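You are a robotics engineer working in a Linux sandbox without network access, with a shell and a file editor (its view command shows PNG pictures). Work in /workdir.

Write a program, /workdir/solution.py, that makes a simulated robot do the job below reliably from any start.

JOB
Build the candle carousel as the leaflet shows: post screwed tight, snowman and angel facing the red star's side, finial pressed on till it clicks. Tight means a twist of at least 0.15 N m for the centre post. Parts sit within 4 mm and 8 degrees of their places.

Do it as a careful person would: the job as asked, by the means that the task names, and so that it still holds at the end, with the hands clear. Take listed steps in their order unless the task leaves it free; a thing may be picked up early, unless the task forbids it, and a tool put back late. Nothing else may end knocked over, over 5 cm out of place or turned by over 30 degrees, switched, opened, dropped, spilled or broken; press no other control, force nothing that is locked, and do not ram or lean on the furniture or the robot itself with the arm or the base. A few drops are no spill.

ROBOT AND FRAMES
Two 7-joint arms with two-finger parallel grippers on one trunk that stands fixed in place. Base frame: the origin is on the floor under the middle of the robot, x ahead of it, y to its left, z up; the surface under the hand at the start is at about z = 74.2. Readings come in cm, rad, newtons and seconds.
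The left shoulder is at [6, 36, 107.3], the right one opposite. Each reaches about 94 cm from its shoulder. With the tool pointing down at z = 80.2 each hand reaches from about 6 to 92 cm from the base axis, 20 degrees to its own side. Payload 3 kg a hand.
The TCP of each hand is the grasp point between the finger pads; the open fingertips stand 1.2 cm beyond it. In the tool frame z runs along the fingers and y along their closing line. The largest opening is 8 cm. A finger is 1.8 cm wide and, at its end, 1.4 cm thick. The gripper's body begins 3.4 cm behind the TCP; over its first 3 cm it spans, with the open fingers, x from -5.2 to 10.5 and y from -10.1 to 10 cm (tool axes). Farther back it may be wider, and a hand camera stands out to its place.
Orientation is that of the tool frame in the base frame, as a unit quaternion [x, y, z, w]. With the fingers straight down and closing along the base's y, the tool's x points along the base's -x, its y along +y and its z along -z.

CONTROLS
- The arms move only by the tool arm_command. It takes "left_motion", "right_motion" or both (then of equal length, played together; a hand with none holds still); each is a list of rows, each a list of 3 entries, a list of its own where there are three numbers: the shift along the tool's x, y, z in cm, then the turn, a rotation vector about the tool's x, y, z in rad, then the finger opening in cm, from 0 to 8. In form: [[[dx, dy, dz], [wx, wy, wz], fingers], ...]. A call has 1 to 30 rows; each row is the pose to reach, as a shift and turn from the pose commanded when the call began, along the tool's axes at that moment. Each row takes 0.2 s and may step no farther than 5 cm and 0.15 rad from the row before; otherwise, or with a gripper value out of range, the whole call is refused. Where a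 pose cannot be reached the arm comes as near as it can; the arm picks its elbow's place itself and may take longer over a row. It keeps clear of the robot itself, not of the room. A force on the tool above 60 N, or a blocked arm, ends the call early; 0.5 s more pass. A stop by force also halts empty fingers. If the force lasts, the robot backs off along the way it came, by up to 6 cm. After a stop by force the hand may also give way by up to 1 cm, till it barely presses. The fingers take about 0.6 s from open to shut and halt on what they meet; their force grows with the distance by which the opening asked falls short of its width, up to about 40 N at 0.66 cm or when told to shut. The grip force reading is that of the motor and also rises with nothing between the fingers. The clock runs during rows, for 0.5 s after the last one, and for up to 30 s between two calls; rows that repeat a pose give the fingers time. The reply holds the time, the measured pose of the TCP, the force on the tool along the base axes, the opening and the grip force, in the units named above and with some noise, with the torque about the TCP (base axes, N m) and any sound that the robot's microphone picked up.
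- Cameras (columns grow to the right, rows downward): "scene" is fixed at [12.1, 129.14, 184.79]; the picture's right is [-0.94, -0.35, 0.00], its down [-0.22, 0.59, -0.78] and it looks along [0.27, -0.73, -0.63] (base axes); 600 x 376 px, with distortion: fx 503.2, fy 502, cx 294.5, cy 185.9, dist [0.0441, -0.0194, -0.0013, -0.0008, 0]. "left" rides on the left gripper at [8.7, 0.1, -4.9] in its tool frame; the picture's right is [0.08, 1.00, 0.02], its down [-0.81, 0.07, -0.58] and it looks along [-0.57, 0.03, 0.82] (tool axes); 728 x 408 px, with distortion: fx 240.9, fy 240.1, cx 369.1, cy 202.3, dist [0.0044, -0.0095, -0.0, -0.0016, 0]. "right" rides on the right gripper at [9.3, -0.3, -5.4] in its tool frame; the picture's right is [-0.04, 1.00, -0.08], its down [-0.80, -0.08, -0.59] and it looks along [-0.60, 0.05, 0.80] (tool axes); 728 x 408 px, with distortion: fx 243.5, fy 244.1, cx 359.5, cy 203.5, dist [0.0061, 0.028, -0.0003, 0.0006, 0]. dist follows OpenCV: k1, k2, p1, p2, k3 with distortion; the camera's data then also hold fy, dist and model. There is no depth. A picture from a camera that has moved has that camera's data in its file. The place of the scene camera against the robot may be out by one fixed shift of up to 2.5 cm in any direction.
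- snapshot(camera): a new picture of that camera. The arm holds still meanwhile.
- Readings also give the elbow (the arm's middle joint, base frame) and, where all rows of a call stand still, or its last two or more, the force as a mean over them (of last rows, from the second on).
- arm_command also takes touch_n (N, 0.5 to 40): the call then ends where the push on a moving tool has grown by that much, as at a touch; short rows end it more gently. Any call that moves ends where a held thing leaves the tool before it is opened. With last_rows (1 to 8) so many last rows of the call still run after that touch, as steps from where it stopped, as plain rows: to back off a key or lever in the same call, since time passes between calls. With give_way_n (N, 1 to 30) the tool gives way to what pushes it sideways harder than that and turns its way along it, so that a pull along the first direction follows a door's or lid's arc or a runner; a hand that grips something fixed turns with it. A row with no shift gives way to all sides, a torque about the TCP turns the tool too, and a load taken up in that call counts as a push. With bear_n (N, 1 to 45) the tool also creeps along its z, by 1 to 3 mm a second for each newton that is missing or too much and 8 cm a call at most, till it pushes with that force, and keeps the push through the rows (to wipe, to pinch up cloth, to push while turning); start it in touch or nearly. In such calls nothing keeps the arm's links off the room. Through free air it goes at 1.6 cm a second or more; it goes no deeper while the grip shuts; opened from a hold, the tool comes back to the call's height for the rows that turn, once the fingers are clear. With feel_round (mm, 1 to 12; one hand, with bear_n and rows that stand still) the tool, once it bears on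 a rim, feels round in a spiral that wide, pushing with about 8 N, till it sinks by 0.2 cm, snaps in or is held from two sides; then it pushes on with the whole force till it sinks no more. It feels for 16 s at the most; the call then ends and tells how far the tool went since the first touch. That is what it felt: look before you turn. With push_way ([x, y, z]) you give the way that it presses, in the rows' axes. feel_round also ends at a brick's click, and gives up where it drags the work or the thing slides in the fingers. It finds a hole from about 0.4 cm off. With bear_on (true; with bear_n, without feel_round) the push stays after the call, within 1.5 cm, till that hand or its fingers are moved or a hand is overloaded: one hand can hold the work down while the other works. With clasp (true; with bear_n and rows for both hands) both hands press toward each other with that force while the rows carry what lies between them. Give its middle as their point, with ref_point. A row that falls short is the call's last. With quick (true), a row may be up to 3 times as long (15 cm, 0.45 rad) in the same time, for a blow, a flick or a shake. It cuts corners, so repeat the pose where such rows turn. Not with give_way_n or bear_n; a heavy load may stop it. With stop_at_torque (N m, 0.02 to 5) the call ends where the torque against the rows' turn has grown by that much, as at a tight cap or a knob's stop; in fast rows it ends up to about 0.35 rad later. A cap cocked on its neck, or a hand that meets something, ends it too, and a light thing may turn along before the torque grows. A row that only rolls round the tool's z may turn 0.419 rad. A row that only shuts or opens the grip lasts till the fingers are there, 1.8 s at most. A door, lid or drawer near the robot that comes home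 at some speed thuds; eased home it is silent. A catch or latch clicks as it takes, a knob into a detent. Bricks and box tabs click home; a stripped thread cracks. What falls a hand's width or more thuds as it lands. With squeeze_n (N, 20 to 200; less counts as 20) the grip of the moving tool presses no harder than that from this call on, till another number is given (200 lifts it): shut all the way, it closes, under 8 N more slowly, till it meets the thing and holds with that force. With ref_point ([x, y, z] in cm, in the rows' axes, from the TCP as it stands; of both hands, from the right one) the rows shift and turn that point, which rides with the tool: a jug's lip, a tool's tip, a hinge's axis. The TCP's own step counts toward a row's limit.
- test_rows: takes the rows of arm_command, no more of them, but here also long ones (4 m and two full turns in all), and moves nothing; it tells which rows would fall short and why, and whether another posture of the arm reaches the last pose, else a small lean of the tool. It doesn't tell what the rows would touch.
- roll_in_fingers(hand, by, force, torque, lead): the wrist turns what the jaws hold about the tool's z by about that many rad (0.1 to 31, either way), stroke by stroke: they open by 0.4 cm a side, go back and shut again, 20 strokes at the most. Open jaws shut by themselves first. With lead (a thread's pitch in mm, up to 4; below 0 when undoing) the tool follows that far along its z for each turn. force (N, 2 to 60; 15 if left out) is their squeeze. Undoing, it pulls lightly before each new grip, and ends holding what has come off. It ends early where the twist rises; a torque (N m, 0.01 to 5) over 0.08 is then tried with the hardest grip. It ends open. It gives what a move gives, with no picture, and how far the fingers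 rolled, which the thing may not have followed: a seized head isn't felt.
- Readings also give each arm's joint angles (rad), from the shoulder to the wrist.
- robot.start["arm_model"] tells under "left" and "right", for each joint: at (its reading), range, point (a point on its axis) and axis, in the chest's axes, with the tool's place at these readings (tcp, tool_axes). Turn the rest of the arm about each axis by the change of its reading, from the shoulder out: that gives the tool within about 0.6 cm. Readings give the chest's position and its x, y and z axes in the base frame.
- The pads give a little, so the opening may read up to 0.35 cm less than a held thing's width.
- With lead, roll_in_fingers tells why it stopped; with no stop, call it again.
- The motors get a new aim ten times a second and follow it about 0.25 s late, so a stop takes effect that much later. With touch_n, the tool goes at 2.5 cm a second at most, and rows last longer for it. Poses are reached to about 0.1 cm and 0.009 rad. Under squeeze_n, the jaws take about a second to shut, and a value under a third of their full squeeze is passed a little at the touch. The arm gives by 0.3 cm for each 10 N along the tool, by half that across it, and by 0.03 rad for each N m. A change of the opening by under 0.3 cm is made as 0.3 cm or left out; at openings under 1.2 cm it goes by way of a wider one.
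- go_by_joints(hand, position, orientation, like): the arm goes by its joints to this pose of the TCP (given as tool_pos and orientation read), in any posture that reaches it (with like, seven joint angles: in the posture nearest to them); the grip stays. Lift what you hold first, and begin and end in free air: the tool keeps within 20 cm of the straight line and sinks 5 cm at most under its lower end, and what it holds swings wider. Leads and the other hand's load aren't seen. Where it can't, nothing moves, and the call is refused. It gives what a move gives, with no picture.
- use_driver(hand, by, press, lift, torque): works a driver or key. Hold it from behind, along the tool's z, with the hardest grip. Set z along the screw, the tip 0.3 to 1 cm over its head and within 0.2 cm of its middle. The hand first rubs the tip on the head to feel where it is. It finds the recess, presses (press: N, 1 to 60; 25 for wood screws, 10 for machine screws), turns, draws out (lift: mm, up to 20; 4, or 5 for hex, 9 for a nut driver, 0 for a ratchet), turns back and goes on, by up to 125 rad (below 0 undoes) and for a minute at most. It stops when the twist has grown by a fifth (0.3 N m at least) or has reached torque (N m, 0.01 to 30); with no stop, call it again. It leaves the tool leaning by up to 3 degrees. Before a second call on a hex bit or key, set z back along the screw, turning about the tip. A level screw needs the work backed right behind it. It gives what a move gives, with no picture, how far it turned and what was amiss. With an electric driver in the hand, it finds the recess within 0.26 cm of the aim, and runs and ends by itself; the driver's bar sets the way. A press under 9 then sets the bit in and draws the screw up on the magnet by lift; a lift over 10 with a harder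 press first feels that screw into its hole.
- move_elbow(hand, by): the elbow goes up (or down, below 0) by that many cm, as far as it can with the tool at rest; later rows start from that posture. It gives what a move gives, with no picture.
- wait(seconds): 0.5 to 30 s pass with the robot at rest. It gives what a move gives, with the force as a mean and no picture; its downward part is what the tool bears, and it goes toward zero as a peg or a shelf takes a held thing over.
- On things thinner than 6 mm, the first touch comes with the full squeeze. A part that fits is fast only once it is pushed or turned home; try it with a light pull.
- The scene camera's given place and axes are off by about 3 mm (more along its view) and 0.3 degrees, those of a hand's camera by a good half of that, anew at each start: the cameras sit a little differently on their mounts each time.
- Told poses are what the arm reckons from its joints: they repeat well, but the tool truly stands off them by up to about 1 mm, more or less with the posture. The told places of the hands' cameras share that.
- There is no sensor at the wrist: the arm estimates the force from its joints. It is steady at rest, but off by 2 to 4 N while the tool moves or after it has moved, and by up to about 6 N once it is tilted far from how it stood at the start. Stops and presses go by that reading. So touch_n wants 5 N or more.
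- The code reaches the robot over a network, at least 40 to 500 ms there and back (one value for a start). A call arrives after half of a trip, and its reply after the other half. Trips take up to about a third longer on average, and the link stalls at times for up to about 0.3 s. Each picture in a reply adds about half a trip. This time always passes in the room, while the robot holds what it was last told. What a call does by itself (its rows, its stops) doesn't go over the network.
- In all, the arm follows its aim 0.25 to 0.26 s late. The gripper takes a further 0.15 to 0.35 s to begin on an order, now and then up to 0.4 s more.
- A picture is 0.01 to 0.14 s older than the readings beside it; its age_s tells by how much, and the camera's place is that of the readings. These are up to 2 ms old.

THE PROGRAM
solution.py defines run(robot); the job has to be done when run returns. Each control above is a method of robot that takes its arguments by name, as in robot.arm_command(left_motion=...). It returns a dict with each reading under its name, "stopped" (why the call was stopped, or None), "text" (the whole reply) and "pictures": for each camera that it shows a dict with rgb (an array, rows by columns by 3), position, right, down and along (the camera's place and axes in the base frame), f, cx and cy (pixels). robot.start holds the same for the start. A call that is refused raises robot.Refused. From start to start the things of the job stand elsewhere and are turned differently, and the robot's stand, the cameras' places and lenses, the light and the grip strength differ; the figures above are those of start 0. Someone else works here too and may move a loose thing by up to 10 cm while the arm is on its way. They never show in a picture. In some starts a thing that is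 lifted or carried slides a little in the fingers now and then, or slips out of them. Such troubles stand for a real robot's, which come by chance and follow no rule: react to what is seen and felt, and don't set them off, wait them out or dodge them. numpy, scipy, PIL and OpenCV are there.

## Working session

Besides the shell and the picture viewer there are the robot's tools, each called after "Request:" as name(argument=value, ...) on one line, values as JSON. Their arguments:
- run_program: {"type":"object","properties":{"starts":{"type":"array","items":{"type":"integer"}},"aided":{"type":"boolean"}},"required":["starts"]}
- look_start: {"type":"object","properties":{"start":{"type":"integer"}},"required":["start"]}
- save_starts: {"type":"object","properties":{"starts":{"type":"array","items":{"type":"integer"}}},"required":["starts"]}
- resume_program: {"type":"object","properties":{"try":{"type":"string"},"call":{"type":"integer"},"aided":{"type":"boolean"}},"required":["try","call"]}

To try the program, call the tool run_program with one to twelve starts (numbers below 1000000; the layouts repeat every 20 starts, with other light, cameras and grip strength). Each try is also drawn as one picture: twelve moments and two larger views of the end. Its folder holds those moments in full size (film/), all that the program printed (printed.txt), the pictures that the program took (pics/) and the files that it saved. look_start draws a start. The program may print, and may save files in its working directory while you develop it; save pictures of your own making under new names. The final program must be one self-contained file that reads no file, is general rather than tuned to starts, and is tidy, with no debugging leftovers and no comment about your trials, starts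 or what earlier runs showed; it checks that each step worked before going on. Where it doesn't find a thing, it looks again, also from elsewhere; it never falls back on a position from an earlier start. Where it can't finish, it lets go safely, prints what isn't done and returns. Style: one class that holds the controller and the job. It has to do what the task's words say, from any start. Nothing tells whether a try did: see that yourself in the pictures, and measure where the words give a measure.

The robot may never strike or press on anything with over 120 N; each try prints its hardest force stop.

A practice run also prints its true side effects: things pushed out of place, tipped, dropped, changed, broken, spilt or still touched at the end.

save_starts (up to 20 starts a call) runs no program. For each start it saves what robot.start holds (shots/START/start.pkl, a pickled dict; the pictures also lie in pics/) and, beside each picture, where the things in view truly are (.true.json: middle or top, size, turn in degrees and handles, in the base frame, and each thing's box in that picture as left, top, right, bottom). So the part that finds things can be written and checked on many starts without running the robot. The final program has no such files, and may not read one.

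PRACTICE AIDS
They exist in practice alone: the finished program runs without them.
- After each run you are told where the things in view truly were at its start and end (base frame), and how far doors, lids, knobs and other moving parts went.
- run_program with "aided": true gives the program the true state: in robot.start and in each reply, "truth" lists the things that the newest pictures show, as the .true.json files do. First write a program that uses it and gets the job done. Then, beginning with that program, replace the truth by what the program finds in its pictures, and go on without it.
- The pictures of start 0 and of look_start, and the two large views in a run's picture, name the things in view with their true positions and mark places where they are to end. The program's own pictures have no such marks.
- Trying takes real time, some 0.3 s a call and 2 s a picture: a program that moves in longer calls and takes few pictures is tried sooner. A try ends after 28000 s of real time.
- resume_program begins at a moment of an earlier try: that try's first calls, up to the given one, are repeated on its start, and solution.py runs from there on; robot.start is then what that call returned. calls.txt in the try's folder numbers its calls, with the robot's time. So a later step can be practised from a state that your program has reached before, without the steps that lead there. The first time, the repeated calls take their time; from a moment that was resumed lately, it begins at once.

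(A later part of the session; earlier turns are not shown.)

Request:
run_program(starts=[1000,1001,1002,1003,1004,1005,1006,1007,1008,1009,1010,1011])

```text
start 1000: the program ran to its end; ended at 1369 s after 550 calls; force stops 0; side effects: none; picture: runs/027_start1000/film.png
truly, at the start (base frame, cm): carousel base middle [65.9, 4.7, 76.1], turned -100.0 degrees; fan wheel middle [69.9, 33.9, 76.5], turned -68.0 degrees; wooden tree middle [68.4, -14.1, 78.5], turned -25.0 degrees; wooden snowman middle [61.7, -16.5, 78.3], turned 113.0 degrees; wooden angel middle [62.6, -30.9, 75.4], turned -8.0 degrees; thin candle middle [51.9, -19.8, 78.5], turned 57.0 degrees; thin candle middle [59.2, -19.9, 78.5], turned 46.0 degrees; thin candle middle [66.0, -19.3, 78.5], turned -147.0 degrees; thin candle middle [69.6, -18.9, 78.5], turned 108.0 degrees; centre post middle [56.2, 29.8, 84.3], turned 106.0 degrees; brass finial middle [56.0, 38.8, 76.1], turned 26.0 degrees; candle board middle [62.3, -16.8, 75.3], turned -96.0 degrees; fan board middle [66.0, 34.3, 75.6], turned -95.0 degrees
truly, at the end (base frame, cm): carousel base middle [45.5, 0.5, 76.1], turned -105.0 degrees; fan wheel middle [45.5, 0.5, 92.7], turned -173.0 degrees; wooden tree middle [50.3, -0.8, 79.9], turned -85.0 degrees; wooden snowman middle [45.6, 5.1, 79.7], turned -108.0 degrees; wooden angel middle [43.2, -3.6, 79.5], turned -107.0 degrees; thin candle middle [49.4, -6.4, 79.9], turned -19.0 degrees; thin candle middle [41.6, 7.3, 79.9], turned 153.0 degrees; thin candle middle [38.6, -3.4, 79.9], turned 0.0 degrees; centre post middle [45.5, 0.5, 86.1], turned 28.0 degrees; brass finial middle [45.5, 0.5, 95.8], turned 41.0 degrees
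The carousel is built.

start 1001: the program ran to its end; ended at 1364 s after 525 calls; force stops 0; side effects: none; picture: runs/027_start1001/film.png
truly, at the start (base frame, cm): carousel base middle [68.9, 20.3, 75.5], turned -84.0 degrees; fan wheel middle [74.5, 43.3, 75.8], turned 22.0 degrees; wooden tree middle [66.4, -4.9, 77.8], turned -66.0 degrees; wooden snowman middle [69.7, 1.6, 77.6], turned 93.0 degrees; wooden angel middle [71.7, -2.9, 77.4], turned 63.0 degrees; thin candle middle [63.8, -10.0, 77.8], turned -27.0 degrees; thin candle middle [70.3, -7.2, 77.8], turned -32.0 degrees; thin candle middle [77.1, -7.4, 77.8], turned -92.0 degrees; thin candle middle [82.1, -3.1, 77.8], turned 76.0 degrees; centre post middle [60.8, 39.0, 83.6], turned 135.0 degrees; brass finial middle [54.5, 47.4, 74.6], turned -116.0 degrees; candle board middle [72.4, -3.4, 74.6], turned -81.0 degrees; fan board middle [70.6, 43.6, 75.0], turned -94.0 degrees
truly, at the end (base frame, cm): carousel base middle [47.8, 0.0, 75.5], turned -81.0 degrees; fan wheel middle [47.8, 0.0, 92.1], turned -59.0 degrees; wooden tree middle [52.8, 0.7, 79.3], turned 63.0 degrees; wooden snowman middle [45.9, 4.2, 79.1], turned -80.0 degrees; wooden angel middle [47.4, -4.7, 78.9], turned -81.0 degrees; thin candle middle [54.2, -4.7, 79.3], turned -108.0 degrees; thin candle middle [52.4, 6.3, 79.3], turned -109.0 degrees; thin candle middle [41.4, 4.6, 79.3], turned -39.0 degrees; thin candle middle [43.4, -6.3, 79.3], turned 129.0 degrees; centre post middle [47.8, 0.0, 85.5], turned 0.0 degrees; brass finial middle [47.8, 0.0, 95.2], turned 102.0 degrees
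The carousel is built.

start 1002: the program ran to its end; ended at 1624 s after 604 calls; force stops 0; side effects: none; picture: runs/027_start1002/film.png
truly, at the start (base frame, cm): carousel base middle [65.3, 3.5, 75.1], turned -103.0 degrees; fan wheel middle [66.6, 31.5, 75.5], turned 18.0 degrees; wooden tree middle [73.6, -15.7, 77.4], turned -134.0 degrees; wooden snowman middle [60.4, -17.9, 77.2], turned 51.0 degrees; wooden angel middle [67.9, -7.7, 75.3], turned -4.0 degrees; thin candle middle [57.1, -20.4, 77.4], turned 28.0 degrees; thin candle middle [62.7, -23.4, 77.4], turned -38.0 degrees; thin candle middle [69.8, -19.9, 77.4], turned 80.0 degrees; thin candle middle [75.4, -19.3, 77.4], turned -110.0 degrees; centre post middle [51.4, 23.3, 83.1], turned -7.0 degrees; brass finial middle [46.2, 30.3, 74.3], turned 129.0 degrees; fan board middle [62.7, 29.5, 74.7], turned -90.0 degrees; carousel leaflet middle [89.2, 4.3, 87.0], turned -89.0 degrees
truly, at the end (base frame, cm): carousel base middle [46.0, 0.1, 75.1], turned -71.0 degrees; fan wheel middle [46.0, 0.1, 91.4], turned -52.0 degrees; wooden angel middle [46.4, -4.5, 78.5], turned -72.0 degrees; thin candle middle [52.9, -3.2, 78.8], turned 31.0 degrees; thin candle middle [39.0, 3.4, 78.8], turned 8.0 degrees; thin candle middle [42.6, -6.9, 78.8], turned -137.0 degrees; centre post middle [46.0, 0.1, 84.9], turned 83.0 degrees; brass finial middle [46.0, 0.1, 94.4], turned 34.0 degrees
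Trouble: the base slipped out of the fingers.
The carousel is built.

start 1003: the program ran to its end; ended at 1262 s after 518 calls; force stops 0; side effects: none; picture: runs/027_start1003/film.png
truly, at the start (base frame, cm): carousel base middle [66.8, 13.6, 75.1], turned 172.0 degrees; fan wheel middle [72.9, 35.6, 75.4], turned 145.0 degrees; wooden tree middle [61.8, -6.7, 77.4], turned 95.0 degrees; wooden snowman middle [82.4, -18.8, 76.3], turned -81.0 degrees; wooden angel middle [66.0, -10.0, 77.0], turned 27.0 degrees; thin candle middle [63.1, -12.8, 77.4], turned 142.0 degrees; thin candle middle [68.2, -14.0, 77.4], turned 37.0 degrees; thin candle middle [71.2, -14.0, 77.4], turned -71.0 degrees; thin candle middle [77.5, -10.1, 77.4], turned -27.0 degrees; centre post middle [57.3, 33.3, 83.0], turned -32.0 degrees; brass finial middle [53.1, 40.6, 74.2], turned 54.0 degrees; candle board middle [70.2, -10.3, 74.2], turned -80.0 degrees; fan board middle [69.2, 36.2, 74.6], turned -99.0 degrees
truly, at the end (base frame, cm): carousel base middle [43.4, 1.5, 75.1], turned -60.0 degrees; fan wheel middle [43.4, 1.5, 91.2], turned 85.0 degrees; wooden tree middle [47.7, 4.0, 78.8], turned 34.0 degrees; wooden snowman middle [40.3, 4.8, 78.6], turned -59.0 degrees; wooden angel middle [44.6, -2.9, 78.4], turned -60.0 degrees; thin candle middle [50.8, -0.5, 78.8], turned -112.0 degrees; thin candle middle [36.0, 3.6, 78.8], turned -7.0 degrees; thin candle middle [41.4, -5.9, 78.8], turned -131.0 degrees; thin candle middle [45.4, 8.9, 78.8], turned -89.0 degrees; centre post middle [43.4, 1.5, 84.8], turned 57.0 degrees; brass finial middle [43.4, 1.5, 94.2], turned 120.0 degrees
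The carousel is built.

start 1004: the program ran to its end; ended at 1385 s after 485 calls; force stops 0; side effects: none; picture: runs/027_start1004/film.png
truly, at the start (base frame, cm): carousel base middle [71.8, 13.1, 75.0], turned 8.0 degrees; fan wheel middle [74.9, 36.1, 75.3], turned 92.0 degrees; wooden tree middle [64.2, -5.5, 77.4], turned 154.0 degrees; wooden snowman middle [83.2, -0.4, 77.2], turned 106.0 degrees; wooden angel middle [74.5, -2.1, 77.0], turned 136.0 degrees; thin candle middle [64.1, -10.3, 77.4], turned -125.0 degrees; thin candle middle [69.3, -6.8, 77.4], turned 118.0 degrees; thin candle middle [74.6, -7.2, 77.4], turned 3.0 degrees; thin candle middle [82.4, -10.3, 77.4], turned 60.0 degrees; centre post middle [63.2, 27.7, 83.2], turned 36.0 degrees; brass finial middle [63.9, 49.8, 74.1], turned -150.0 degrees; fan board middle [71.0, 35.8, 74.5], turned -86.0 degrees; candle board middle [73.9, -5.1, 74.1], turned -85.0 degrees
truly, at the end (base frame, cm): carousel base middle [46.5, 0.9, 75.0], turned -58.0 degrees; fan wheel middle [46.5, 0.9, 91.9], turned 34.0 degrees; wooden tree middle [50.8, 3.5, 78.8], turned 96.0 degrees; wooden snowman middle [43.0, 4.2, 78.6], turned -59.0 degrees; wooden angel middle [48.0, -3.7, 78.4], turned -58.0 degrees; thin candle middle [54.3, -0.9, 78.8], turned -77.0 degrees; thin candle middle [48.3, 8.7, 78.8], turned 61.0 degrees; thin candle middle [38.7, 2.7, 78.8], turned 171.0 degrees; thin candle middle [44.7, -7.0, 78.8], turned 89.0 degrees; centre post middle [46.5, 0.9, 85.1], turned -168.0 degrees; brass finial middle [46.5, 0.9, 95.0], turned 17.0 degrees
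The carousel is built.

start 1005: the program ran to its end; ended at 1645 s after 597 calls; force stops 0; side effects: none; picture: runs/027_start1005/film.png
truly, at the start (base frame, cm): carousel base middle [70.7, -2.0, 75.3], turned -93.0 degrees; fan wheel middle [74.0, 25.4, 75.7], turned -16.0 degrees; wooden tree middle [53.1, -15.0, 77.8], turned 47.0 degrees; wooden snowman middle [78.9, -14.9, 74.9], turned 100.0 degrees; wooden angel middle [65.6, -17.0, 77.4], turned -7.0 degrees; thin candle middle [54.5, -22.8, 77.8], turned -55.0 degrees; thin candle middle [61.1, -25.4, 77.8], turned 18.0 degrees; thin candle middle [64.6, -27.5, 77.8], turned 21.0 degrees; thin candle middle [73.7, -24.0, 77.8], turned 98.0 degrees; centre post middle [59.0, 23.2, 84.0], turned -149.0 degrees; brass finial middle [58.3, 28.9, 75.3], turned 81.0 degrees; candle board middle [64.0, -21.9, 74.4], turned -91.0 degrees; fan board middle [70.1, 26.3, 74.8], turned -104.0 degrees
truly, at the end (base frame, cm): carousel base middle [43.6, 4.9, 75.3], turned -83.0 degrees; fan wheel middle [43.6, 4.9, 93.0], turned -105.0 degrees; wooden snowman middle [41.8, 9.5, 79.2], turned -82.0 degrees; wooden angel middle [43.0, 0.1, 79.0], turned -81.0 degrees; thin candle middle [37.0, 10.1, 79.4], turned -62.0 degrees; thin candle middle [38.4, -1.6, 79.4], turned 15.0 degrees; centre post middle [43.6, 4.9, 85.9], turned -62.0 degrees; brass finial middle [43.6, 4.9, 96.2], turned -62.0 degrees
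Trouble: the fan slipped out of the fingers.
The carousel is built.

start 1006: the program ran to its end; ended at 1359 s after 548 calls; force stops 0; side effects: none; picture: runs/027_start1006/film.png
truly, at the start (base frame, cm): carousel base middle [63.3, 17.9, 76.5], turned -67.0 degrees; fan wheel middle [64.1, 42.3, 76.8], turned -177.0 degrees; wooden tree middle [56.4, -3.4, 78.8], turned 164.0 degrees; wooden snowman middle [75.5, -3.9, 78.6], turned 27.0 degrees; wooden angel middle [59.3, -1.9, 78.5], turned -20.0 degrees; thin candle middle [57.8, -9.8, 78.8], turned 51.0 degrees; thin candle middle [65.7, -5.1, 78.8], turned -59.0 degrees; thin candle middle [70.9, -8.8, 78.8], turned 156.0 degrees; thin candle middle [73.7, -8.6, 78.8], turned 30.0 degrees; centre post middle [56.2, 30.4, 84.5], turned -33.0 degrees; brass finial middle [52.3, 49.7, 75.6], turned -66.0 degrees; fan board middle [61.3, 39.4, 76.0], turned -73.0 degrees; candle board middle [66.8, -3.9, 75.7], turned -86.0 degrees
truly, at the end (base frame, cm): carousel base middle [38.3, 4.6, 76.5], turned -73.0 degrees; fan wheel middle [38.2, 4.5, 92.9], turned 110.0 degrees; wooden tree middle [43.0, 5.9, 80.3], turned -74.0 degrees; wooden snowman middle [35.9, 8.5, 80.1], turned -72.0 degrees; wooden angel middle [38.5, 0.0, 79.9], turned -72.0 degrees; thin candle middle [45.1, 0.9, 80.3], turned -20.0 degrees; thin candle middle [41.9, 11.4, 80.3], turned -129.0 degrees; thin candle middle [31.4, 8.3, 80.3], turned 125.0 degrees; thin candle middle [34.6, -2.3, 80.3], turned -40.0 degrees; centre post middle [38.3, 4.6, 86.3], turned 42.0 degrees; brass finial middle [38.3, 4.6, 95.9], turned 133.0 degrees; fan board middle [61.3, 39.4, 76.0], turned -73.0 degrees
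The carousel is built.

start 1007: the program ran to its end; ended at 1300 s after 492 calls; force stops 0; side effects: none; picture: runs/027_start1007/film.png
truly, at the start (base frame, cm): carousel base middle [62.6, 2.6, 76.4], turned -74.0 degrees; fan wheel middle [64.0, 27.6, 76.7], turned -99.0 degrees; wooden tree middle [61.1, -13.5, 78.9], turned 78.0 degrees; wooden snowman middle [68.3, -15.1, 78.7], turned -40.0 degrees; wooden angel middle [63.2, -21.3, 78.5], turned -18.0 degrees; thin candle middle [56.2, -19.7, 78.9], turned 118.0 degrees; thin candle middle [60.0, -22.6, 78.9], turned 95.0 degrees; thin candle middle [67.1, -23.0, 78.9], turned 98.0 degrees; thin candle middle [68.5, -25.7, 78.9], turned -148.0 degrees; centre post middle [52.4, 17.6, 85.1], turned -85.0 degrees; brass finial middle [44.5, 35.4, 75.4], turned 137.0 degrees; fan board middle [60.1, 26.3, 75.8], turned -71.0 degrees; candle board middle [63.8, -20.0, 75.4], turned -108.0 degrees; carousel leaflet middle [88.8, 4.9, 87.3], turned -92.0 degrees
truly, at the end (base frame, cm): carousel base middle [44.5, -0.9, 76.4], turned -89.0 degrees; fan wheel middle [44.5, -0.8, 94.2], turned 172.0 degrees; wooden tree middle [49.9, -0.8, 80.4], turned -10.0 degrees; wooden snowman middle [43.2, 3.9, 80.2], turned -86.0 degrees; wooden angel middle [43.4, -5.8, 80.0], turned -87.0 degrees; thin candle middle [50.7, -6.7, 80.4], turned -168.0 degrees; thin candle middle [50.4, 5.3, 80.4], turned 20.0 degrees; thin candle middle [38.4, 5.0, 80.4], turned 132.0 degrees; thin candle middle [38.7, -7.0, 80.4], turned 124.0 degrees; centre post middle [44.5, -0.9, 87.1], turned -100.0 degrees; brass finial middle [44.5, -0.9, 97.5], turned 105.0 degrees
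The carousel is built.

start 1008: the program ran to its end; ended at 1575 s after 627 calls; force stops 0; side effects: none; picture: runs/027_start1008/film.png
truly, at the start (base frame, cm): carousel base middle [58.7, 18.9, 76.0], turned 177.0 degrees; fan wheel middle [65.8, 44.6, 76.4], turned -159.0 degrees; wooden tree middle [55.1, 2.8, 77.6], turned -79.0 degrees; wooden snowman middle [67.2, -0.6, 78.3], turned -144.0 degrees; wooden angel middle [64.6, -9.0, 78.1], turned -161.0 degrees; thin candle middle [63.3, -6.3, 78.5], turned -110.0 degrees; thin candle middle [67.1, -6.3, 78.5], turned -56.0 degrees; thin candle middle [72.5, -4.8, 78.5], turned -135.0 degrees; thin candle middle [76.3, -4.9, 78.5], turned -147.0 degrees; centre post middle [52.5, 38.0, 84.5], turned 14.0 degrees; brass finial middle [54.0, 54.8, 75.1], turned 38.0 degrees; candle board middle [68.8, -2.2, 75.1], turned -74.0 degrees; fan board middle [61.8, 44.3, 75.5], turned -85.0 degrees
truly, at the end (base frame, cm): carousel base middle [40.9, -11.6, 76.0], turned -63.0 degrees; fan wheel middle [40.9, -11.6, 93.3], turned 143.0 degrees; wooden tree middle [45.5, -9.3, 80.0], turned -142.0 degrees; wooden snowman middle [37.8, -8.0, 79.8], turned -61.0 degrees; wooden angel middle [42.0, -16.3, 79.6], turned -64.0 degrees; thin candle middle [48.7, -14.2, 80.0], turned 53.0 degrees; thin candle middle [43.5, -3.8, 80.0], turned -90.0 degrees; thin candle middle [33.2, -9.1, 80.0], turned -154.0 degrees; thin candle middle [38.4, -19.4, 80.0], turned -120.0 degrees; centre post middle [40.9, -11.6, 86.4], turned 104.0 degrees; brass finial middle [40.9, -11.6, 96.5], turned -10.0 degrees; fan board middle [61.8, 44.3, 75.5], turned -85.0 degrees
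The carousel is built.

start 1009: the program ran to its end; ended at 1320 s after 522 calls; force stops 0; side effects: none; picture: runs/027_start1009/film.png
truly, at the start (base frame, cm): carousel base middle [73.3, 14.9, 76.1], turned -62.0 degrees; fan wheel middle [70.2, 38.7, 76.4], turned -148.0 degrees; wooden tree middle [65.0, -5.9, 78.7], turned 99.0 degrees; wooden snowman middle [80.7, -12.0, 78.5], turned 161.0 degrees; wooden angel middle [73.3, -2.9, 78.3], turned 152.0 degrees; thin candle middle [65.8, -10.5, 78.7], turned -17.0 degrees; thin candle middle [70.1, -13.0, 78.7], turned -116.0 degrees; thin candle middle [76.1, -13.7, 78.7], turned 124.0 degrees; thin candle middle [83.3, -10.6, 78.7], turned 44.0 degrees; centre post middle [57.8, 27.8, 85.2], turned 62.0 degrees; brass finial middle [53.1, 39.8, 76.1], turned 114.0 degrees; fan board middle [68.4, 37.5, 75.5], turned -71.0 degrees; candle board middle [75.3, -7.9, 75.1], turned -97.0 degrees; carousel leaflet middle [97.6, 20.2, 86.7], turned -83.0 degrees
truly, at the end (base frame, cm): carousel base middle [47.2, 4.5, 76.1], turned -61.0 degrees; fan wheel middle [47.1, 4.5, 94.7], turned 150.0 degrees; wooden tree middle [52.0, 7.2, 80.3], turned 36.0 degrees; wooden snowman middle [43.7, 8.4, 80.1], turned -63.0 degrees; wooden angel middle [48.5, -0.5, 79.9], turned -62.0 degrees; thin candle middle [55.6, 2.1, 80.3], turned 68.0 degrees; thin candle middle [49.7, 13.0, 80.3], turned -177.0 degrees; thin candle middle [38.7, 7.1, 80.3], turned 62.0 degrees; thin candle middle [44.6, -3.9, 80.3], turned 84.0 degrees; centre post middle [47.2, 4.5, 87.3], turned 172.0 degrees; brass finial middle [47.2, 4.5, 98.1], turned 107.0 degrees
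The carousel is built.

start 1010: the program ran to its end; ended at 1389 s after 511 calls; force stops 0; side effects: none; picture: runs/027_start1010/film.png
truly, at the start (base frame, cm): carousel base middle [69.6, 3.9, 75.7], turned -80.0 degrees; fan wheel middle [76.7, 29.7, 76.0], turned 105.0 degrees; wooden tree middle [63.7, -9.5, 78.3], turned -118.0 degrees; wooden snowman middle [78.4, -16.8, 78.1], turned -74.0 degrees; wooden angel middle [68.4, -16.9, 77.9], turned 108.0 degrees; thin candle middle [60.0, -17.0, 78.3], turned -121.0 degrees; thin candle middle [64.9, -23.4, 78.3], turned 15.0 degrees; thin candle middle [70.0, -24.0, 78.3], turned 132.0 degrees; thin candle middle [75.1, -24.9, 78.3], turned 113.0 degrees; centre post middle [60.8, 28.6, 84.7], turned 105.0 degrees; brass finial middle [55.2, 36.7, 74.7], turned 66.0 degrees; fan board middle [72.6, 31.0, 75.1], turned -108.0 degrees; candle board middle [69.7, -18.1, 74.7], turned -105.0 degrees
truly, at the end (base frame, cm): carousel base middle [44.7, 0.6, 75.7], turned -64.0 degrees; fan wheel middle [44.6, 0.6, 94.2], turned 48.0 degrees; wooden tree middle [49.7, 3.0, 79.9], turned 178.0 degrees; wooden snowman middle [41.3, 4.6, 79.7], turned -62.0 degrees; wooden angel middle [45.7, -4.5, 79.5], turned -64.0 degrees; thin candle middle [53.0, -2.2, 79.9], turned -169.0 degrees; thin candle middle [47.6, 9.0, 79.9], turned -175.0 degrees; thin candle middle [36.4, 3.6, 79.9], turned -79.0 degrees; thin candle middle [41.8, -7.6, 79.9], turned 52.0 degrees; centre post middle [44.7, 0.6, 86.8], turned 62.0 degrees; brass finial middle [44.7, 0.6, 97.6], turned 115.0 degrees
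Trouble: the post slipped out of the fingers.
The carousel is built.

start 1011: the program ran to its end; ended at 1463 s after 524 calls; force stops 0; side effects: none; picture: runs/027_start1011/film.png
truly, at the start (base frame, cm): carousel base middle [71.4, 1.5, 75.7], turned 5.0 degrees; fan wheel middle [71.0, 23.1, 76.1], turned 79.0 degrees; wooden tree middle [63.8, -15.0, 78.1], turned -180.0 degrees; wooden snowman middle [79.8, -13.2, 77.9], turned -113.0 degrees; wooden angel middle [73.6, -15.9, 77.7], turned 127.0 degrees; thin candle middle [63.8, -26.1, 78.1], turned 70.0 degrees; thin candle middle [69.7, -20.6, 78.1], turned 169.0 degrees; thin candle middle [74.5, -19.9, 78.1], turned -116.0 degrees; thin candle middle [79.7, -18.8, 78.1], turned 136.0 degrees; centre post middle [57.3, 19.7, 83.8], turned -137.0 degrees; brass finial middle [62.5, 36.3, 74.9], turned 125.0 degrees; fan board middle [67.3, 23.6, 75.3], turned -98.0 degrees; candle board middle [70.7, -18.7, 74.9], turned -80.0 degrees; carousel leaflet middle [95.5, 6.8, 87.1], turned -89.0 degrees
truly, at the end (base frame, cm): carousel base middle [45.9, -0.7, 75.7], turned -61.0 degrees; fan wheel middle [45.8, -0.7, 92.2], turned 18.0 degrees; wooden tree middle [50.2, 1.8, 79.5], turned -30.0 degrees; wooden snowman middle [42.7, 2.7, 79.3], turned -61.0 degrees; wooden angel middle [47.2, -5.2, 79.1], turned -62.0 degrees; thin candle middle [53.4, -2.8, 79.5], turned -115.0 degrees; thin candle middle [38.4, 1.4, 79.5], turned -178.0 degrees; thin candle middle [43.8, -8.2, 79.5], turned 118.0 degrees; centre post middle [45.9, -0.7, 85.6], turned -44.0 degrees; brass finial middle [45.9, -0.7, 95.2], turned -72.0 degrees
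The carousel is built.
```

```bash
cd /workdir && cp solution.py /workdir/dev/final_027.py && cat > dev/lastpics.py <<'E'
import sys,glob,cv2,numpy as np
rows=[]
for run in sys.argv[1:]:
    P=sorted(glob.glob(f'/workdir/runs/{run}/pics/*.png'),key=lambda p:int(p.split('/')[-1].split('_')[0]))
    import json
    near=[]
    for p in P[-30:]:
        j=json.load(open(p[:-4]+'.json')); pos=np.array(j['position']); al=np.array(j.get('along',j.get('looks_along',j.get('forward'))))
        hit=pos+al*(79-pos[2])/al[2]
        near.append((np.linalg.norm(hit[:2]-(45,2))<9 and pos[2]<106,p))
    pick=[p for ok,p in near if ok][-4:]
    ims=[cv2.putText(np.ascontiguousarray(cv2.imread(p)[::-1,::-1][30:370,184:544]),run[4:]+' '+p.split('/')[-1][:-4],(4,16),0,.5,(0,255,255),1) for p in pick]
    rows.append(np.hstack(ims+[np.zeros((340,360,3),np.uint8)]*(4-len(ims))))
cv2.imwrite('/tmp/last.png',np.vstack(rows))
E
python -c "
import json,glob;print(list(json.load(open(sorted(glob.glob('/workdir/runs/027_start1002/pics/*.json'))[-1]))))"; python dev/lastpics.py 027_start1000 027_start1002 027_start1005 027_start1011
```

```text
['position', 'right', 'down', 'along', 'f', 'cx', 'cy', 'fy', 'dist', 'model', 'age_s']
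```

View /tmp/last.png

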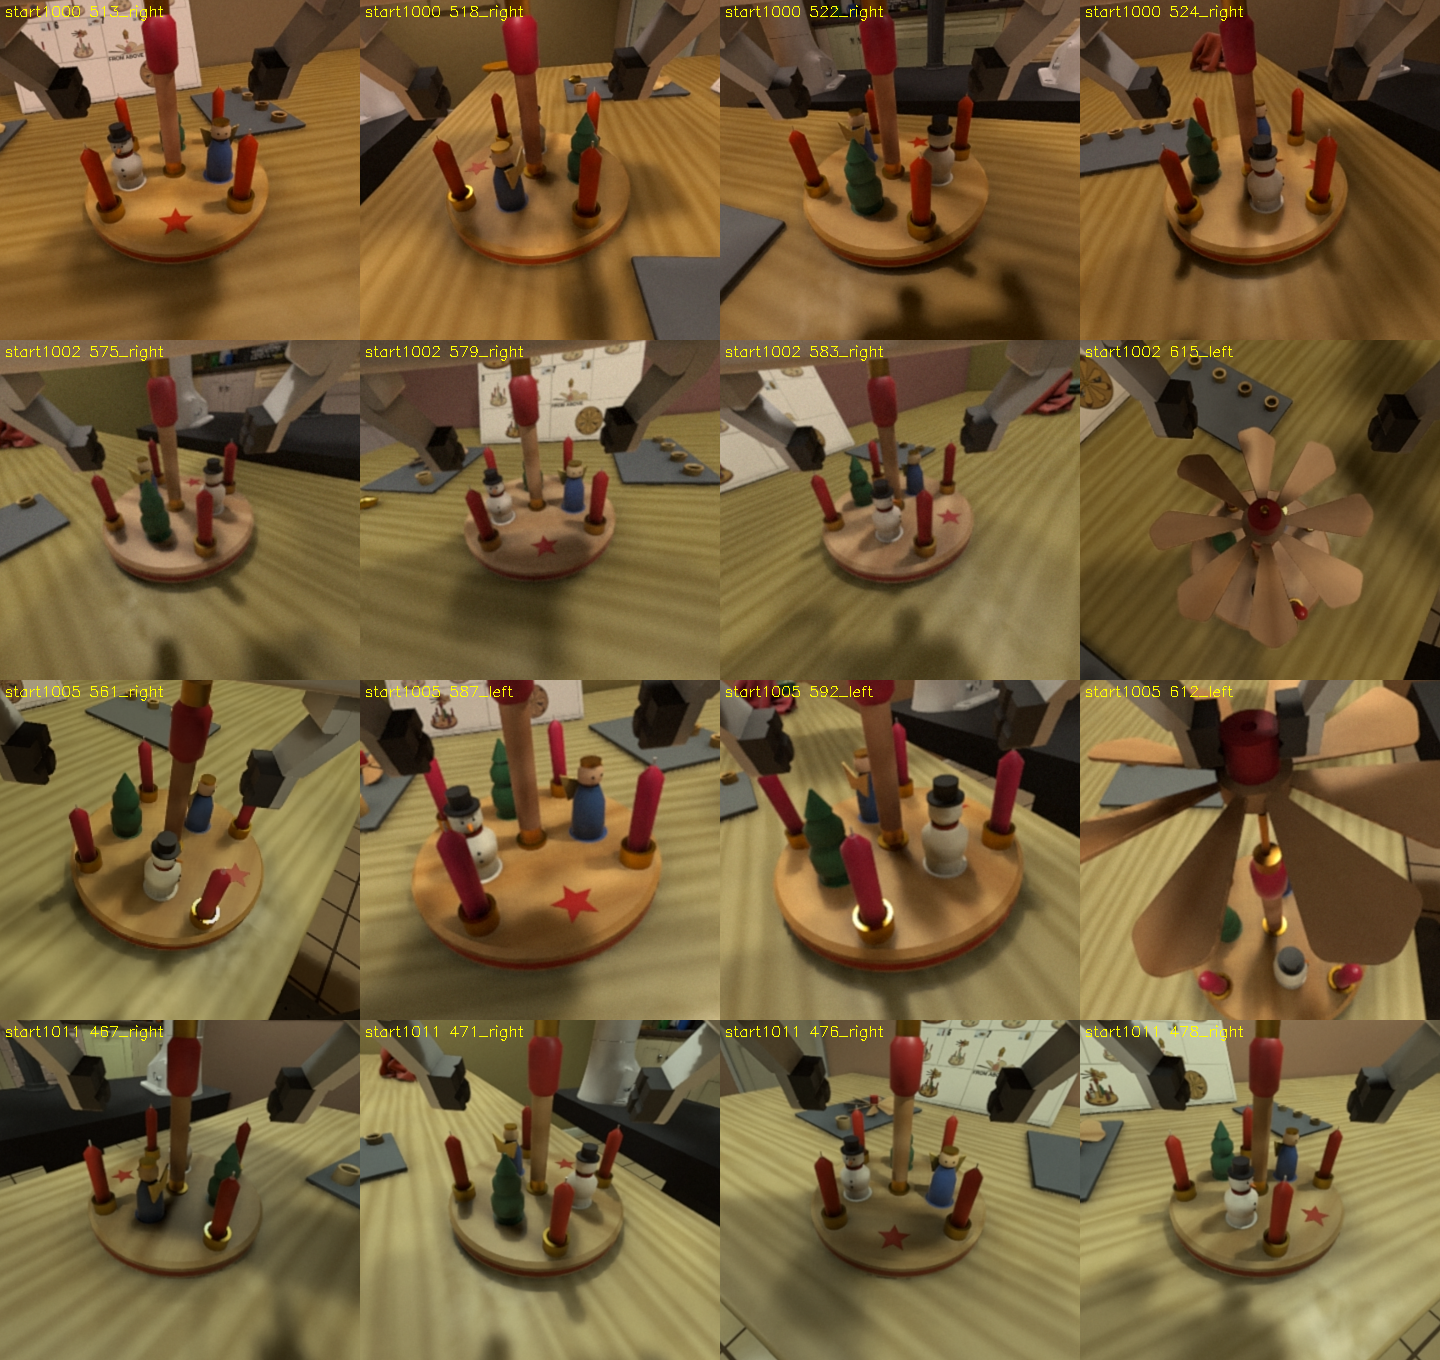

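```bash
cd /workdir && cmp solution.py dev/final_027.py && echo same && wc -l solution.py && grep -n -i -E "truth|open\(|imwrite|DEV|pickle" solution.py | head
```

```text
same
1720 solution.py
```

Request:
run_program(starts=[1012,1013,1014,1015,1016,1017,1018,1019])

```text
start 1012: the program ran to its end; ended at 1498 s after 581 calls; force stops 0; side effects: none; picture: runs/028_start1012/film.png
truly, at the start (base frame, cm): carousel base middle [69.2, 12.9, 75.7], turned -100.0 degrees; fan wheel middle [76.2, 35.2, 76.0], turned -166.0 degrees; wooden tree middle [65.1, -10.0, 78.1], turned 43.0 degrees; wooden snowman middle [75.0, -19.6, 77.9], turned 54.0 degrees; wooden angel middle [69.4, -4.0, 76.8], turned 161.0 degrees; thin candle middle [62.3, -15.1, 78.1], turned 175.0 degrees; thin candle middle [67.9, -18.5, 78.1], turned -70.0 degrees; thin candle middle [72.7, -18.3, 78.1], turned -117.0 degrees; thin candle middle [77.9, -19.9, 78.1], turned -30.0 degrees; centre post middle [60.6, 30.3, 83.9], turned -4.0 degrees; brass finial middle [63.4, 47.1, 74.8], turned 86.0 degrees; candle board middle [71.1, -14.3, 74.8], turned -107.0 degrees; fan board middle [72.3, 35.0, 75.2], turned -88.0 degrees
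truly, at the end (base frame, cm): carousel base middle [45.9, 1.1, 75.7], turned -101.0 degrees; fan wheel middle [45.9, 1.1, 92.5], turned 97.0 degrees; wooden tree middle [50.8, 0.1, 79.6], turned -59.0 degrees; wooden snowman middle [45.6, 5.9, 79.4], turned -105.0 degrees; wooden angel middle [43.9, -3.2, 79.2], turned -97.0 degrees; thin candle middle [50.4, -5.5, 79.6], turned 104.0 degrees; thin candle middle [41.5, 7.8, 79.6], turned 168.0 degrees; thin candle middle [39.2, -3.3, 79.6], turned -134.0 degrees; centre post middle [45.9, 1.1, 85.8], turned 120.0 degrees; brass finial middle [45.9, 1.1, 95.6], turned 72.0 degrees
Trouble: the base slipped out of the fingers.
The carousel is built.

start 1013: the program ran to its end; ended at 1620 s after 588 calls; force stops 0; side effects: none; picture: runs/028_start1013/film.png
truly, at the start (base frame, cm): carousel base middle [65.2, 9.9, 77.0], turned -65.0 degrees; fan wheel middle [66.7, 33.2, 77.4], turned 178.0 degrees; wooden tree middle [70.8, -21.8, 78.7], turned 178.0 degrees; wooden snowman middle [60.5, -12.6, 79.4], turned -129.0 degrees; wooden angel middle [69.0, -9.1, 79.2], turned -98.0 degrees; thin candle middle [62.4, -16.8, 79.7], turned 125.0 degrees; thin candle middle [67.5, -15.5, 79.7], turned 43.0 degrees; thin candle middle [74.0, -12.4, 79.7], turned -144.0 degrees; thin candle middle [82.1, -10.4, 79.7], turned -96.0 degrees; centre post middle [52.6, 26.0, 86.1], turned 149.0 degrees; brass finial middle [52.6, 32.3, 77.0], turned 79.0 degrees; fan board middle [64.2, 32.9, 76.5], turned -98.0 degrees; candle board middle [71.2, -11.9, 76.1], turned -69.0 degrees; carousel leaflet middle [94.6, 6.8, 89.2], turned -81.0 degrees
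truly, at the end (base frame, cm): carousel base middle [43.8, 1.6, 77.0], turned -59.0 degrees; fan wheel middle [43.9, 1.6, 95.6], turned 115.0 degrees; wooden tree middle [48.6, 4.5, 81.3], turned -137.0 degrees; wooden snowman middle [40.2, 5.3, 81.0], turned -60.0 degrees; wooden angel middle [45.4, -3.4, 80.8], turned -59.0 degrees; thin candle middle [52.4, -0.5, 81.3], turned 177.0 degrees; thin candle middle [46.0, 10.1, 81.3], turned 31.0 degrees; thin candle middle [35.3, 3.7, 81.3], turned 155.0 degrees; thin candle middle [41.8, -6.9, 81.3], turned -51.0 degrees; centre post middle [43.8, 1.6, 88.1], turned 140.0 degrees; brass finial middle [52.6, 11.0, 76.1], turned -144.0 degrees
Trouble: the finial slipped out of the fingers.
Trouble: there is no way to take the finial.
Trouble: there is no way to take the finial.
Trouble: there is no way to take the finial.
Trouble: there is no way to take the finial.
Trouble: there is no way to take the finial.
Giving up: it failed too often.
Not done: finial.

start 1014: the program ran to its end; ended at 1576 s after 574 calls; force stops 0; side effects: none; picture: runs/028_start1014/film.png
truly, at the start (base frame, cm): carousel base middle [62.8, 13.3, 75.9], turned -97.0 degrees; fan wheel middle [67.2, 37.2, 76.3], turned -116.0 degrees; wooden tree middle [53.4, -6.0, 78.5], turned 17.0 degrees; wooden snowman middle [73.5, -4.3, 78.3], turned 137.0 degrees; wooden angel middle [67.8, -11.2, 78.1], turned 32.0 degrees; thin candle middle [53.5, -11.4, 78.5], turned 81.0 degrees; thin candle middle [58.1, -14.8, 78.5], turned 45.0 degrees; thin candle middle [63.4, -11.8, 78.5], turned 69.0 degrees; thin candle middle [70.7, -17.5, 78.5], turned 41.0 degrees; centre post middle [52.2, 29.7, 85.0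], turned -61.0 degrees; brass finial middle [55.1, 48.2, 75.0], turned -84.0 degrees; fan board middle [62.7, 35.4, 75.4], turned -91.0 degrees; candle board middle [63.0, -9.5, 75.0], turned -101.0 degrees; carousel leaflet middle [87.7, 12.6, 87.3], turned -89.0 degrees
truly, at the end (base frame, cm): carousel base middle [35.8, 8.8, 75.9], turned -79.0 degrees; fan wheel middle [35.8, 8.8, 94.4], turned 168.0 degrees; wooden tree middle [41.2, 9.9, 80.1], turned -62.0 degrees; wooden snowman middle [33.6, 13.5, 79.9], turned -79.0 degrees; wooden angel middle [35.5, 3.6, 79.7], turned -75.0 degrees; thin candle middle [43.1, 4.0, 80.1], turned 92.0 degrees; thin candle middle [40.7, 16.1, 80.1], turned 161.0 degrees; thin candle middle [28.5, 13.7, 80.1], turned 25.0 degrees; thin candle middle [31.0, 1.6, 80.1], turned -35.0 degrees; centre post middle [35.8, 8.8, 87.0], turned -90.0 degrees; brass finial middle [35.8, 8.8, 97.8], turned -48.0 degrees; fan board middle [62.7, 35.4, 75.4], turned -91.0 degrees
The carousel is built.

start 1015: the program ran to its end; ended at 1528 s after 593 calls; force stops 0; side effects: none; picture: runs/028_start1015/film.png
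truly, at the start (base frame, cm): carousel base middle [70.6, 15.1, 75.8], turned -95.0 degrees; fan wheel middle [69.3, 42.0, 76.2], turned 132.0 degrees; wooden tree middle [75.3, -1.3, 78.3], turned -33.0 degrees; wooden snowman middle [60.1, -7.1, 78.1], turned 92.0 degrees; wooden angel middle [69.6, -3.8, 77.9], turned 145.0 degrees; thin candle middle [64.6, -14.0, 78.3], turned 16.0 degrees; thin candle middle [69.9, -9.3, 78.3], turned 96.0 degrees; thin candle middle [74.9, -12.1, 78.3], turned 149.0 degrees; thin candle middle [80.7, -7.7, 78.3], turned 94.0 degrees; centre post middle [57.4, 31.5, 84.5], turned 57.0 degrees; brass finial middle [55.2, 37.5, 75.8], turned -110.0 degrees; candle board middle [71.3, -7.5, 74.9], turned -69.0 degrees; fan board middle [67.1, 37.8, 75.3], turned -87.0 degrees
truly, at the end (base frame, cm): carousel base middle [45.5, 7.7, 75.8], turned -67.0 degrees; fan wheel middle [45.5, 7.6, 93.6], turned 65.0 degrees; wooden tree middle [50.4, 9.8, 79.9], turned -101.0 degrees; wooden snowman middle [42.5, 11.7, 79.7], turned -66.0 degrees; wooden angel middle [46.2, 2.6, 79.5], turned -66.0 degrees; thin candle middle [48.6, 15.6, 79.9], turned -56.0 degrees; thin candle middle [53.4, 4.4, 79.9], turned -138.0 degrees; thin candle middle [37.6, 10.8, 79.9], turned -145.0 degrees; thin candle middle [42.3, -0.2, 79.9], turned 164.0 degrees; centre post middle [45.5, 7.7, 86.5], turned -170.0 degrees; brass finial middle [59.7, 34.1, 75.8], turned 49.0 degrees
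Trouble: the fingers didn't get round the finial as planned.
Trouble: the fingers didn't get round the finial as planned.
Trouble: the fingers didn't get round the finial as planned.
Trouble: the fingers didn't get round the finial as planned.
Trouble: the fingers didn't get round the finial as planned.
Trouble: the fingers didn't get round the finial as planned.
Giving up: it failed too often.
Not done: finial.

start 1016: the program ran to its end; ended at 2685 s after 1397 calls; force stops 0; side effects: none; picture: runs/028_start1016/film.png
truly, at the start (base frame, cm): carousel base middle [76.4, -5.6, 75.8], turned -105.0 degrees; fan wheel middle [79.3, 23.7, 76.2], turned 42.0 degrees; wooden tree middle [65.1, -26.8, 78.3], turned -26.0 degrees; wooden snowman middle [70.4, -28.1, 78.1], turned -149.0 degrees; wooden angel middle [72.8, -22.9, 77.9], turned -154.0 degrees; thin candle middle [66.8, -31.2, 78.3], turned -67.0 degrees; thin candle middle [72.6, -32.0, 78.3], turned 47.0 degrees; thin candle middle [76.5, -28.5, 78.3], turned 158.0 degrees; thin candle middle [83.7, -29.2, 78.3], turned -118.0 degrees; centre post middle [67.0, 11.4, 84.5], turned 112.0 degrees; brass finial middle [59.3, 18.9, 74.9], turned 19.0 degrees; candle board middle [74.5, -27.8, 74.9], turned -76.0 degrees; fan board middle [76.5, 17.8, 75.3], turned -85.0 degrees
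truly, at the end (base frame, cm): carousel base middle [48.7, -0.5, 75.8], turned -71.0 degrees; fan wheel middle [53.5, -28.1, 75.3], turned -27.0 degrees; wooden tree middle [53.6, 1.3, 79.9], turned -82.0 degrees; wooden snowman middle [45.9, 3.5, 79.7], turned -71.0 degrees; wooden angel middle [49.1, -5.4, 79.5], turned -71.0 degrees; thin candle middle [56.3, -4.1, 79.9], turned -78.0 degrees; thin candle middle [41.1, 3.1, 79.9], turned -23.0 degrees; thin candle middle [52.3, 7.0, 79.9], turned 149.0 degrees; thin candle middle [45.1, -8.1, 79.9], turned -130.0 degrees; centre post middle [48.7, -0.5, 86.4], turned -60.0 degrees; brass finial middle [59.3, 18.9, 74.9], turned 19.0 degrees
Trouble: the base has moved.
Trouble: the finial was not found.
Trouble: the finial was not found.
Trouble: the finial was not found.
Trouble: the finial was not found.
Trouble: the finial was not found.
Trouble: the finial was not found.
Giving up: it failed too often.
Not done: fan, finial.

start 1017: the program ran to its end; ended at 1419 s after 572 calls; force stops 0; side effects: none; picture: runs/028_start1017/film.png
truly, at the start (base frame, cm): carousel base middle [66.1, 7.4, 76.3], turned -90.0 degrees; fan wheel middle [64.2, 32.7, 76.6], turned 40.0 degrees; wooden tree middle [60.8, -26.7, 75.8], turned 2.0 degrees; wooden snowman middle [74.3, -11.3, 78.5], turned 20.0 degrees; wooden angel middle [52.0, -10.0, 77.4], turned -61.0 degrees; thin candle middle [56.0, -19.3, 78.7], turned -110.0 degrees; thin candle middle [62.9, -18.0, 78.7], turned 78.0 degrees; thin candle middle [67.1, -20.2, 78.7], turned 42.0 degrees; thin candle middle [72.7, -20.1, 78.7], turned -134.0 degrees; centre post middle [54.7, 25.9, 84.4], turned -46.0 degrees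; brass finial middle [48.8, 29.7, 75.5], turned -151.0 degrees; candle board middle [65.7, -14.7, 75.5], turned -92.0 degrees; fan board middle [61.8, 34.0, 75.8], turned -70.0 degrees; carousel leaflet middle [89.1, 6.6, 88.5], turned -87.0 degrees
truly, at the end (base frame, cm): carousel base middle [40.8, 7.7, 76.3], turned -63.0 degrees; fan wheel middle [40.8, 7.7, 92.8], turned -23.0 degrees; wooden tree middle [45.2, 9.9, 80.1], turned 115.0 degrees; wooden snowman middle [37.8, 11.2, 79.9], turned -60.0 degrees; wooden angel middle [41.9, 3.2, 79.7], turned -63.0 degrees; thin candle middle [48.2, 5.3, 80.1], turned -141.0 degrees; thin candle middle [43.2, 15.2, 80.1], turned 16.0 degrees; thin candle middle [33.3, 10.1, 80.1], turned -21.0 degrees; thin candle middle [38.4, 0.3, 80.1], turned 164.0 degrees; centre post middle [40.8, 7.7, 86.2], turned -140.0 degrees; brass finial middle [40.8, 7.7, 95.9], turned -58.0 degrees; fan board middle [61.8, 34.0, 75.8], turned -70.0 degrees
The carousel is built.

start 1018: the program ran to its end; ended at 1172 s after 484 calls; force stops 0; side effects: none; picture: runs/028_start1018/film.png
truly, at the start (base frame, cm): carousel base middle [68.1, 13.5, 75.3], turned -83.0 degrees; fan wheel middle [69.5, 33.2, 75.6], turned 176.0 degrees; wooden tree middle [58.2, -10.5, 77.7], turned 126.0 degrees; wooden snowman middle [76.6, -7.3, 77.5], turned -112.0 degrees; wooden angel middle [68.6, -8.0, 77.3], turned 72.0 degrees; thin candle middle [60.0, -15.5, 77.7], turned -99.0 degrees; thin candle middle [63.6, -16.1, 77.7], turned 91.0 degrees; thin candle middle [70.1, -18.0, 77.7], turned -73.0 degrees; thin candle middle [76.3, -15.4, 77.7], turned -25.0 degrees; centre post middle [56.3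, 27.1, 83.5], turned 43.0 degrees; brass finial middle [49.6, 40.1, 74.4], turned 94.0 degrees; candle board middle [68.1, -12.0, 74.4], turned -90.0 degrees; fan board middle [67.9, 34.2, 74.8], turned -92.0 degrees
truly, at the end (base frame, cm): carousel base middle [43.3, 3.4, 75.3], turned -100.0 degrees; fan wheel middle [43.4, 3.3, 92.1], turned 75.0 degrees; wooden tree middle [48.3, 2.4, 79.1], turned 26.0 degrees; wooden snowman middle [43.0, 8.1, 78.9], turned -98.0 degrees; wooden angel middle [41.4, -0.9, 78.7], turned -99.0 degrees; thin candle middle [47.9, -3.2, 79.1], turned -47.0 degrees; thin candle middle [49.9, 7.9, 79.1], turned -7.0 degrees; thin candle middle [38.8, 10.0, 79.1], turned -177.0 degrees; thin candle middle [36.8, -1.1, 79.1], turned -126.0 degrees; centre post middle [43.3, 3.4, 85.3], turned -26.0 degrees; brass finial middle [43.3, 3.4, 95.1], turned 80.0 degrees
The carousel is built.

start 1019: the program ran to its end; ended at 1358 s after 536 calls; force stops 0; side effects: none; picture: runs/028_start1019/film.png
truly, at the start (base frame, cm): carousel base middle [61.9, 1.5, 75.4], turned -1.0 degrees; fan wheel middle [69.6, 22.3, 75.8], turned -172.0 degrees; wooden tree middle [63.4, -22.8, 77.9], turned 92.0 degrees; wooden snowman middle [69.9, -29.4, 77.7], turned 5.0 degrees; wooden angel middle [73.5, -17.2, 77.5], turned 5.0 degrees; thin candle middle [58.9, -26.9, 77.9], turned 115.0 degrees; thin candle middle [64.3, -28.8, 77.9], turned -160.0 degrees; thin candle middle [69.6, -25.2, 77.9], turned 37.0 degrees; thin candle middle [77.7, -28.3, 77.9], turned 84.0 degrees; centre post middle [56.9, 18.6, 83.9], turned 83.0 degrees; brass finial middle [50.7, 24.8, 74.5], turned 130.0 degrees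; candle board middle [68.6, -23.9, 74.5], turned -81.0 degrees; fan board middle [66.4, 24.5, 74.9], turned -87.0 degrees; carousel leaflet middle [92.5, 0.8, 86.5], turned -90.0 degrees
truly, at the end (base frame, cm): carousel base middle [46.0, 0.0, 75.4], turned -66.0 degrees; fan wheel middle [46.0, -0.1, 92.8], turned 120.0 degrees; wooden tree middle [50.8, 2.0, 79.4], turned -64.0 degrees; wooden snowman middle [43.0, 3.8, 79.2], turned -65.0 degrees; wooden angel middle [46.9, -4.9, 79.0], turned -66.0 degrees; thin candle middle [53.7, -3.0, 79.4], turned 92.0 degrees; thin candle middle [38.4, 2.9, 79.4], turned 133.0 degrees; thin candle middle [49.0, 7.7, 79.4], turned -30.0 degrees; thin candle middle [43.1, -7.7, 79.4], turned 15.0 degrees; centre post middle [46.0, 0.0, 85.8], turned 31.0 degrees; brass finial middle [46.0, 0.0, 95.9], turned 91.0 degrees
The carousel is built.
```

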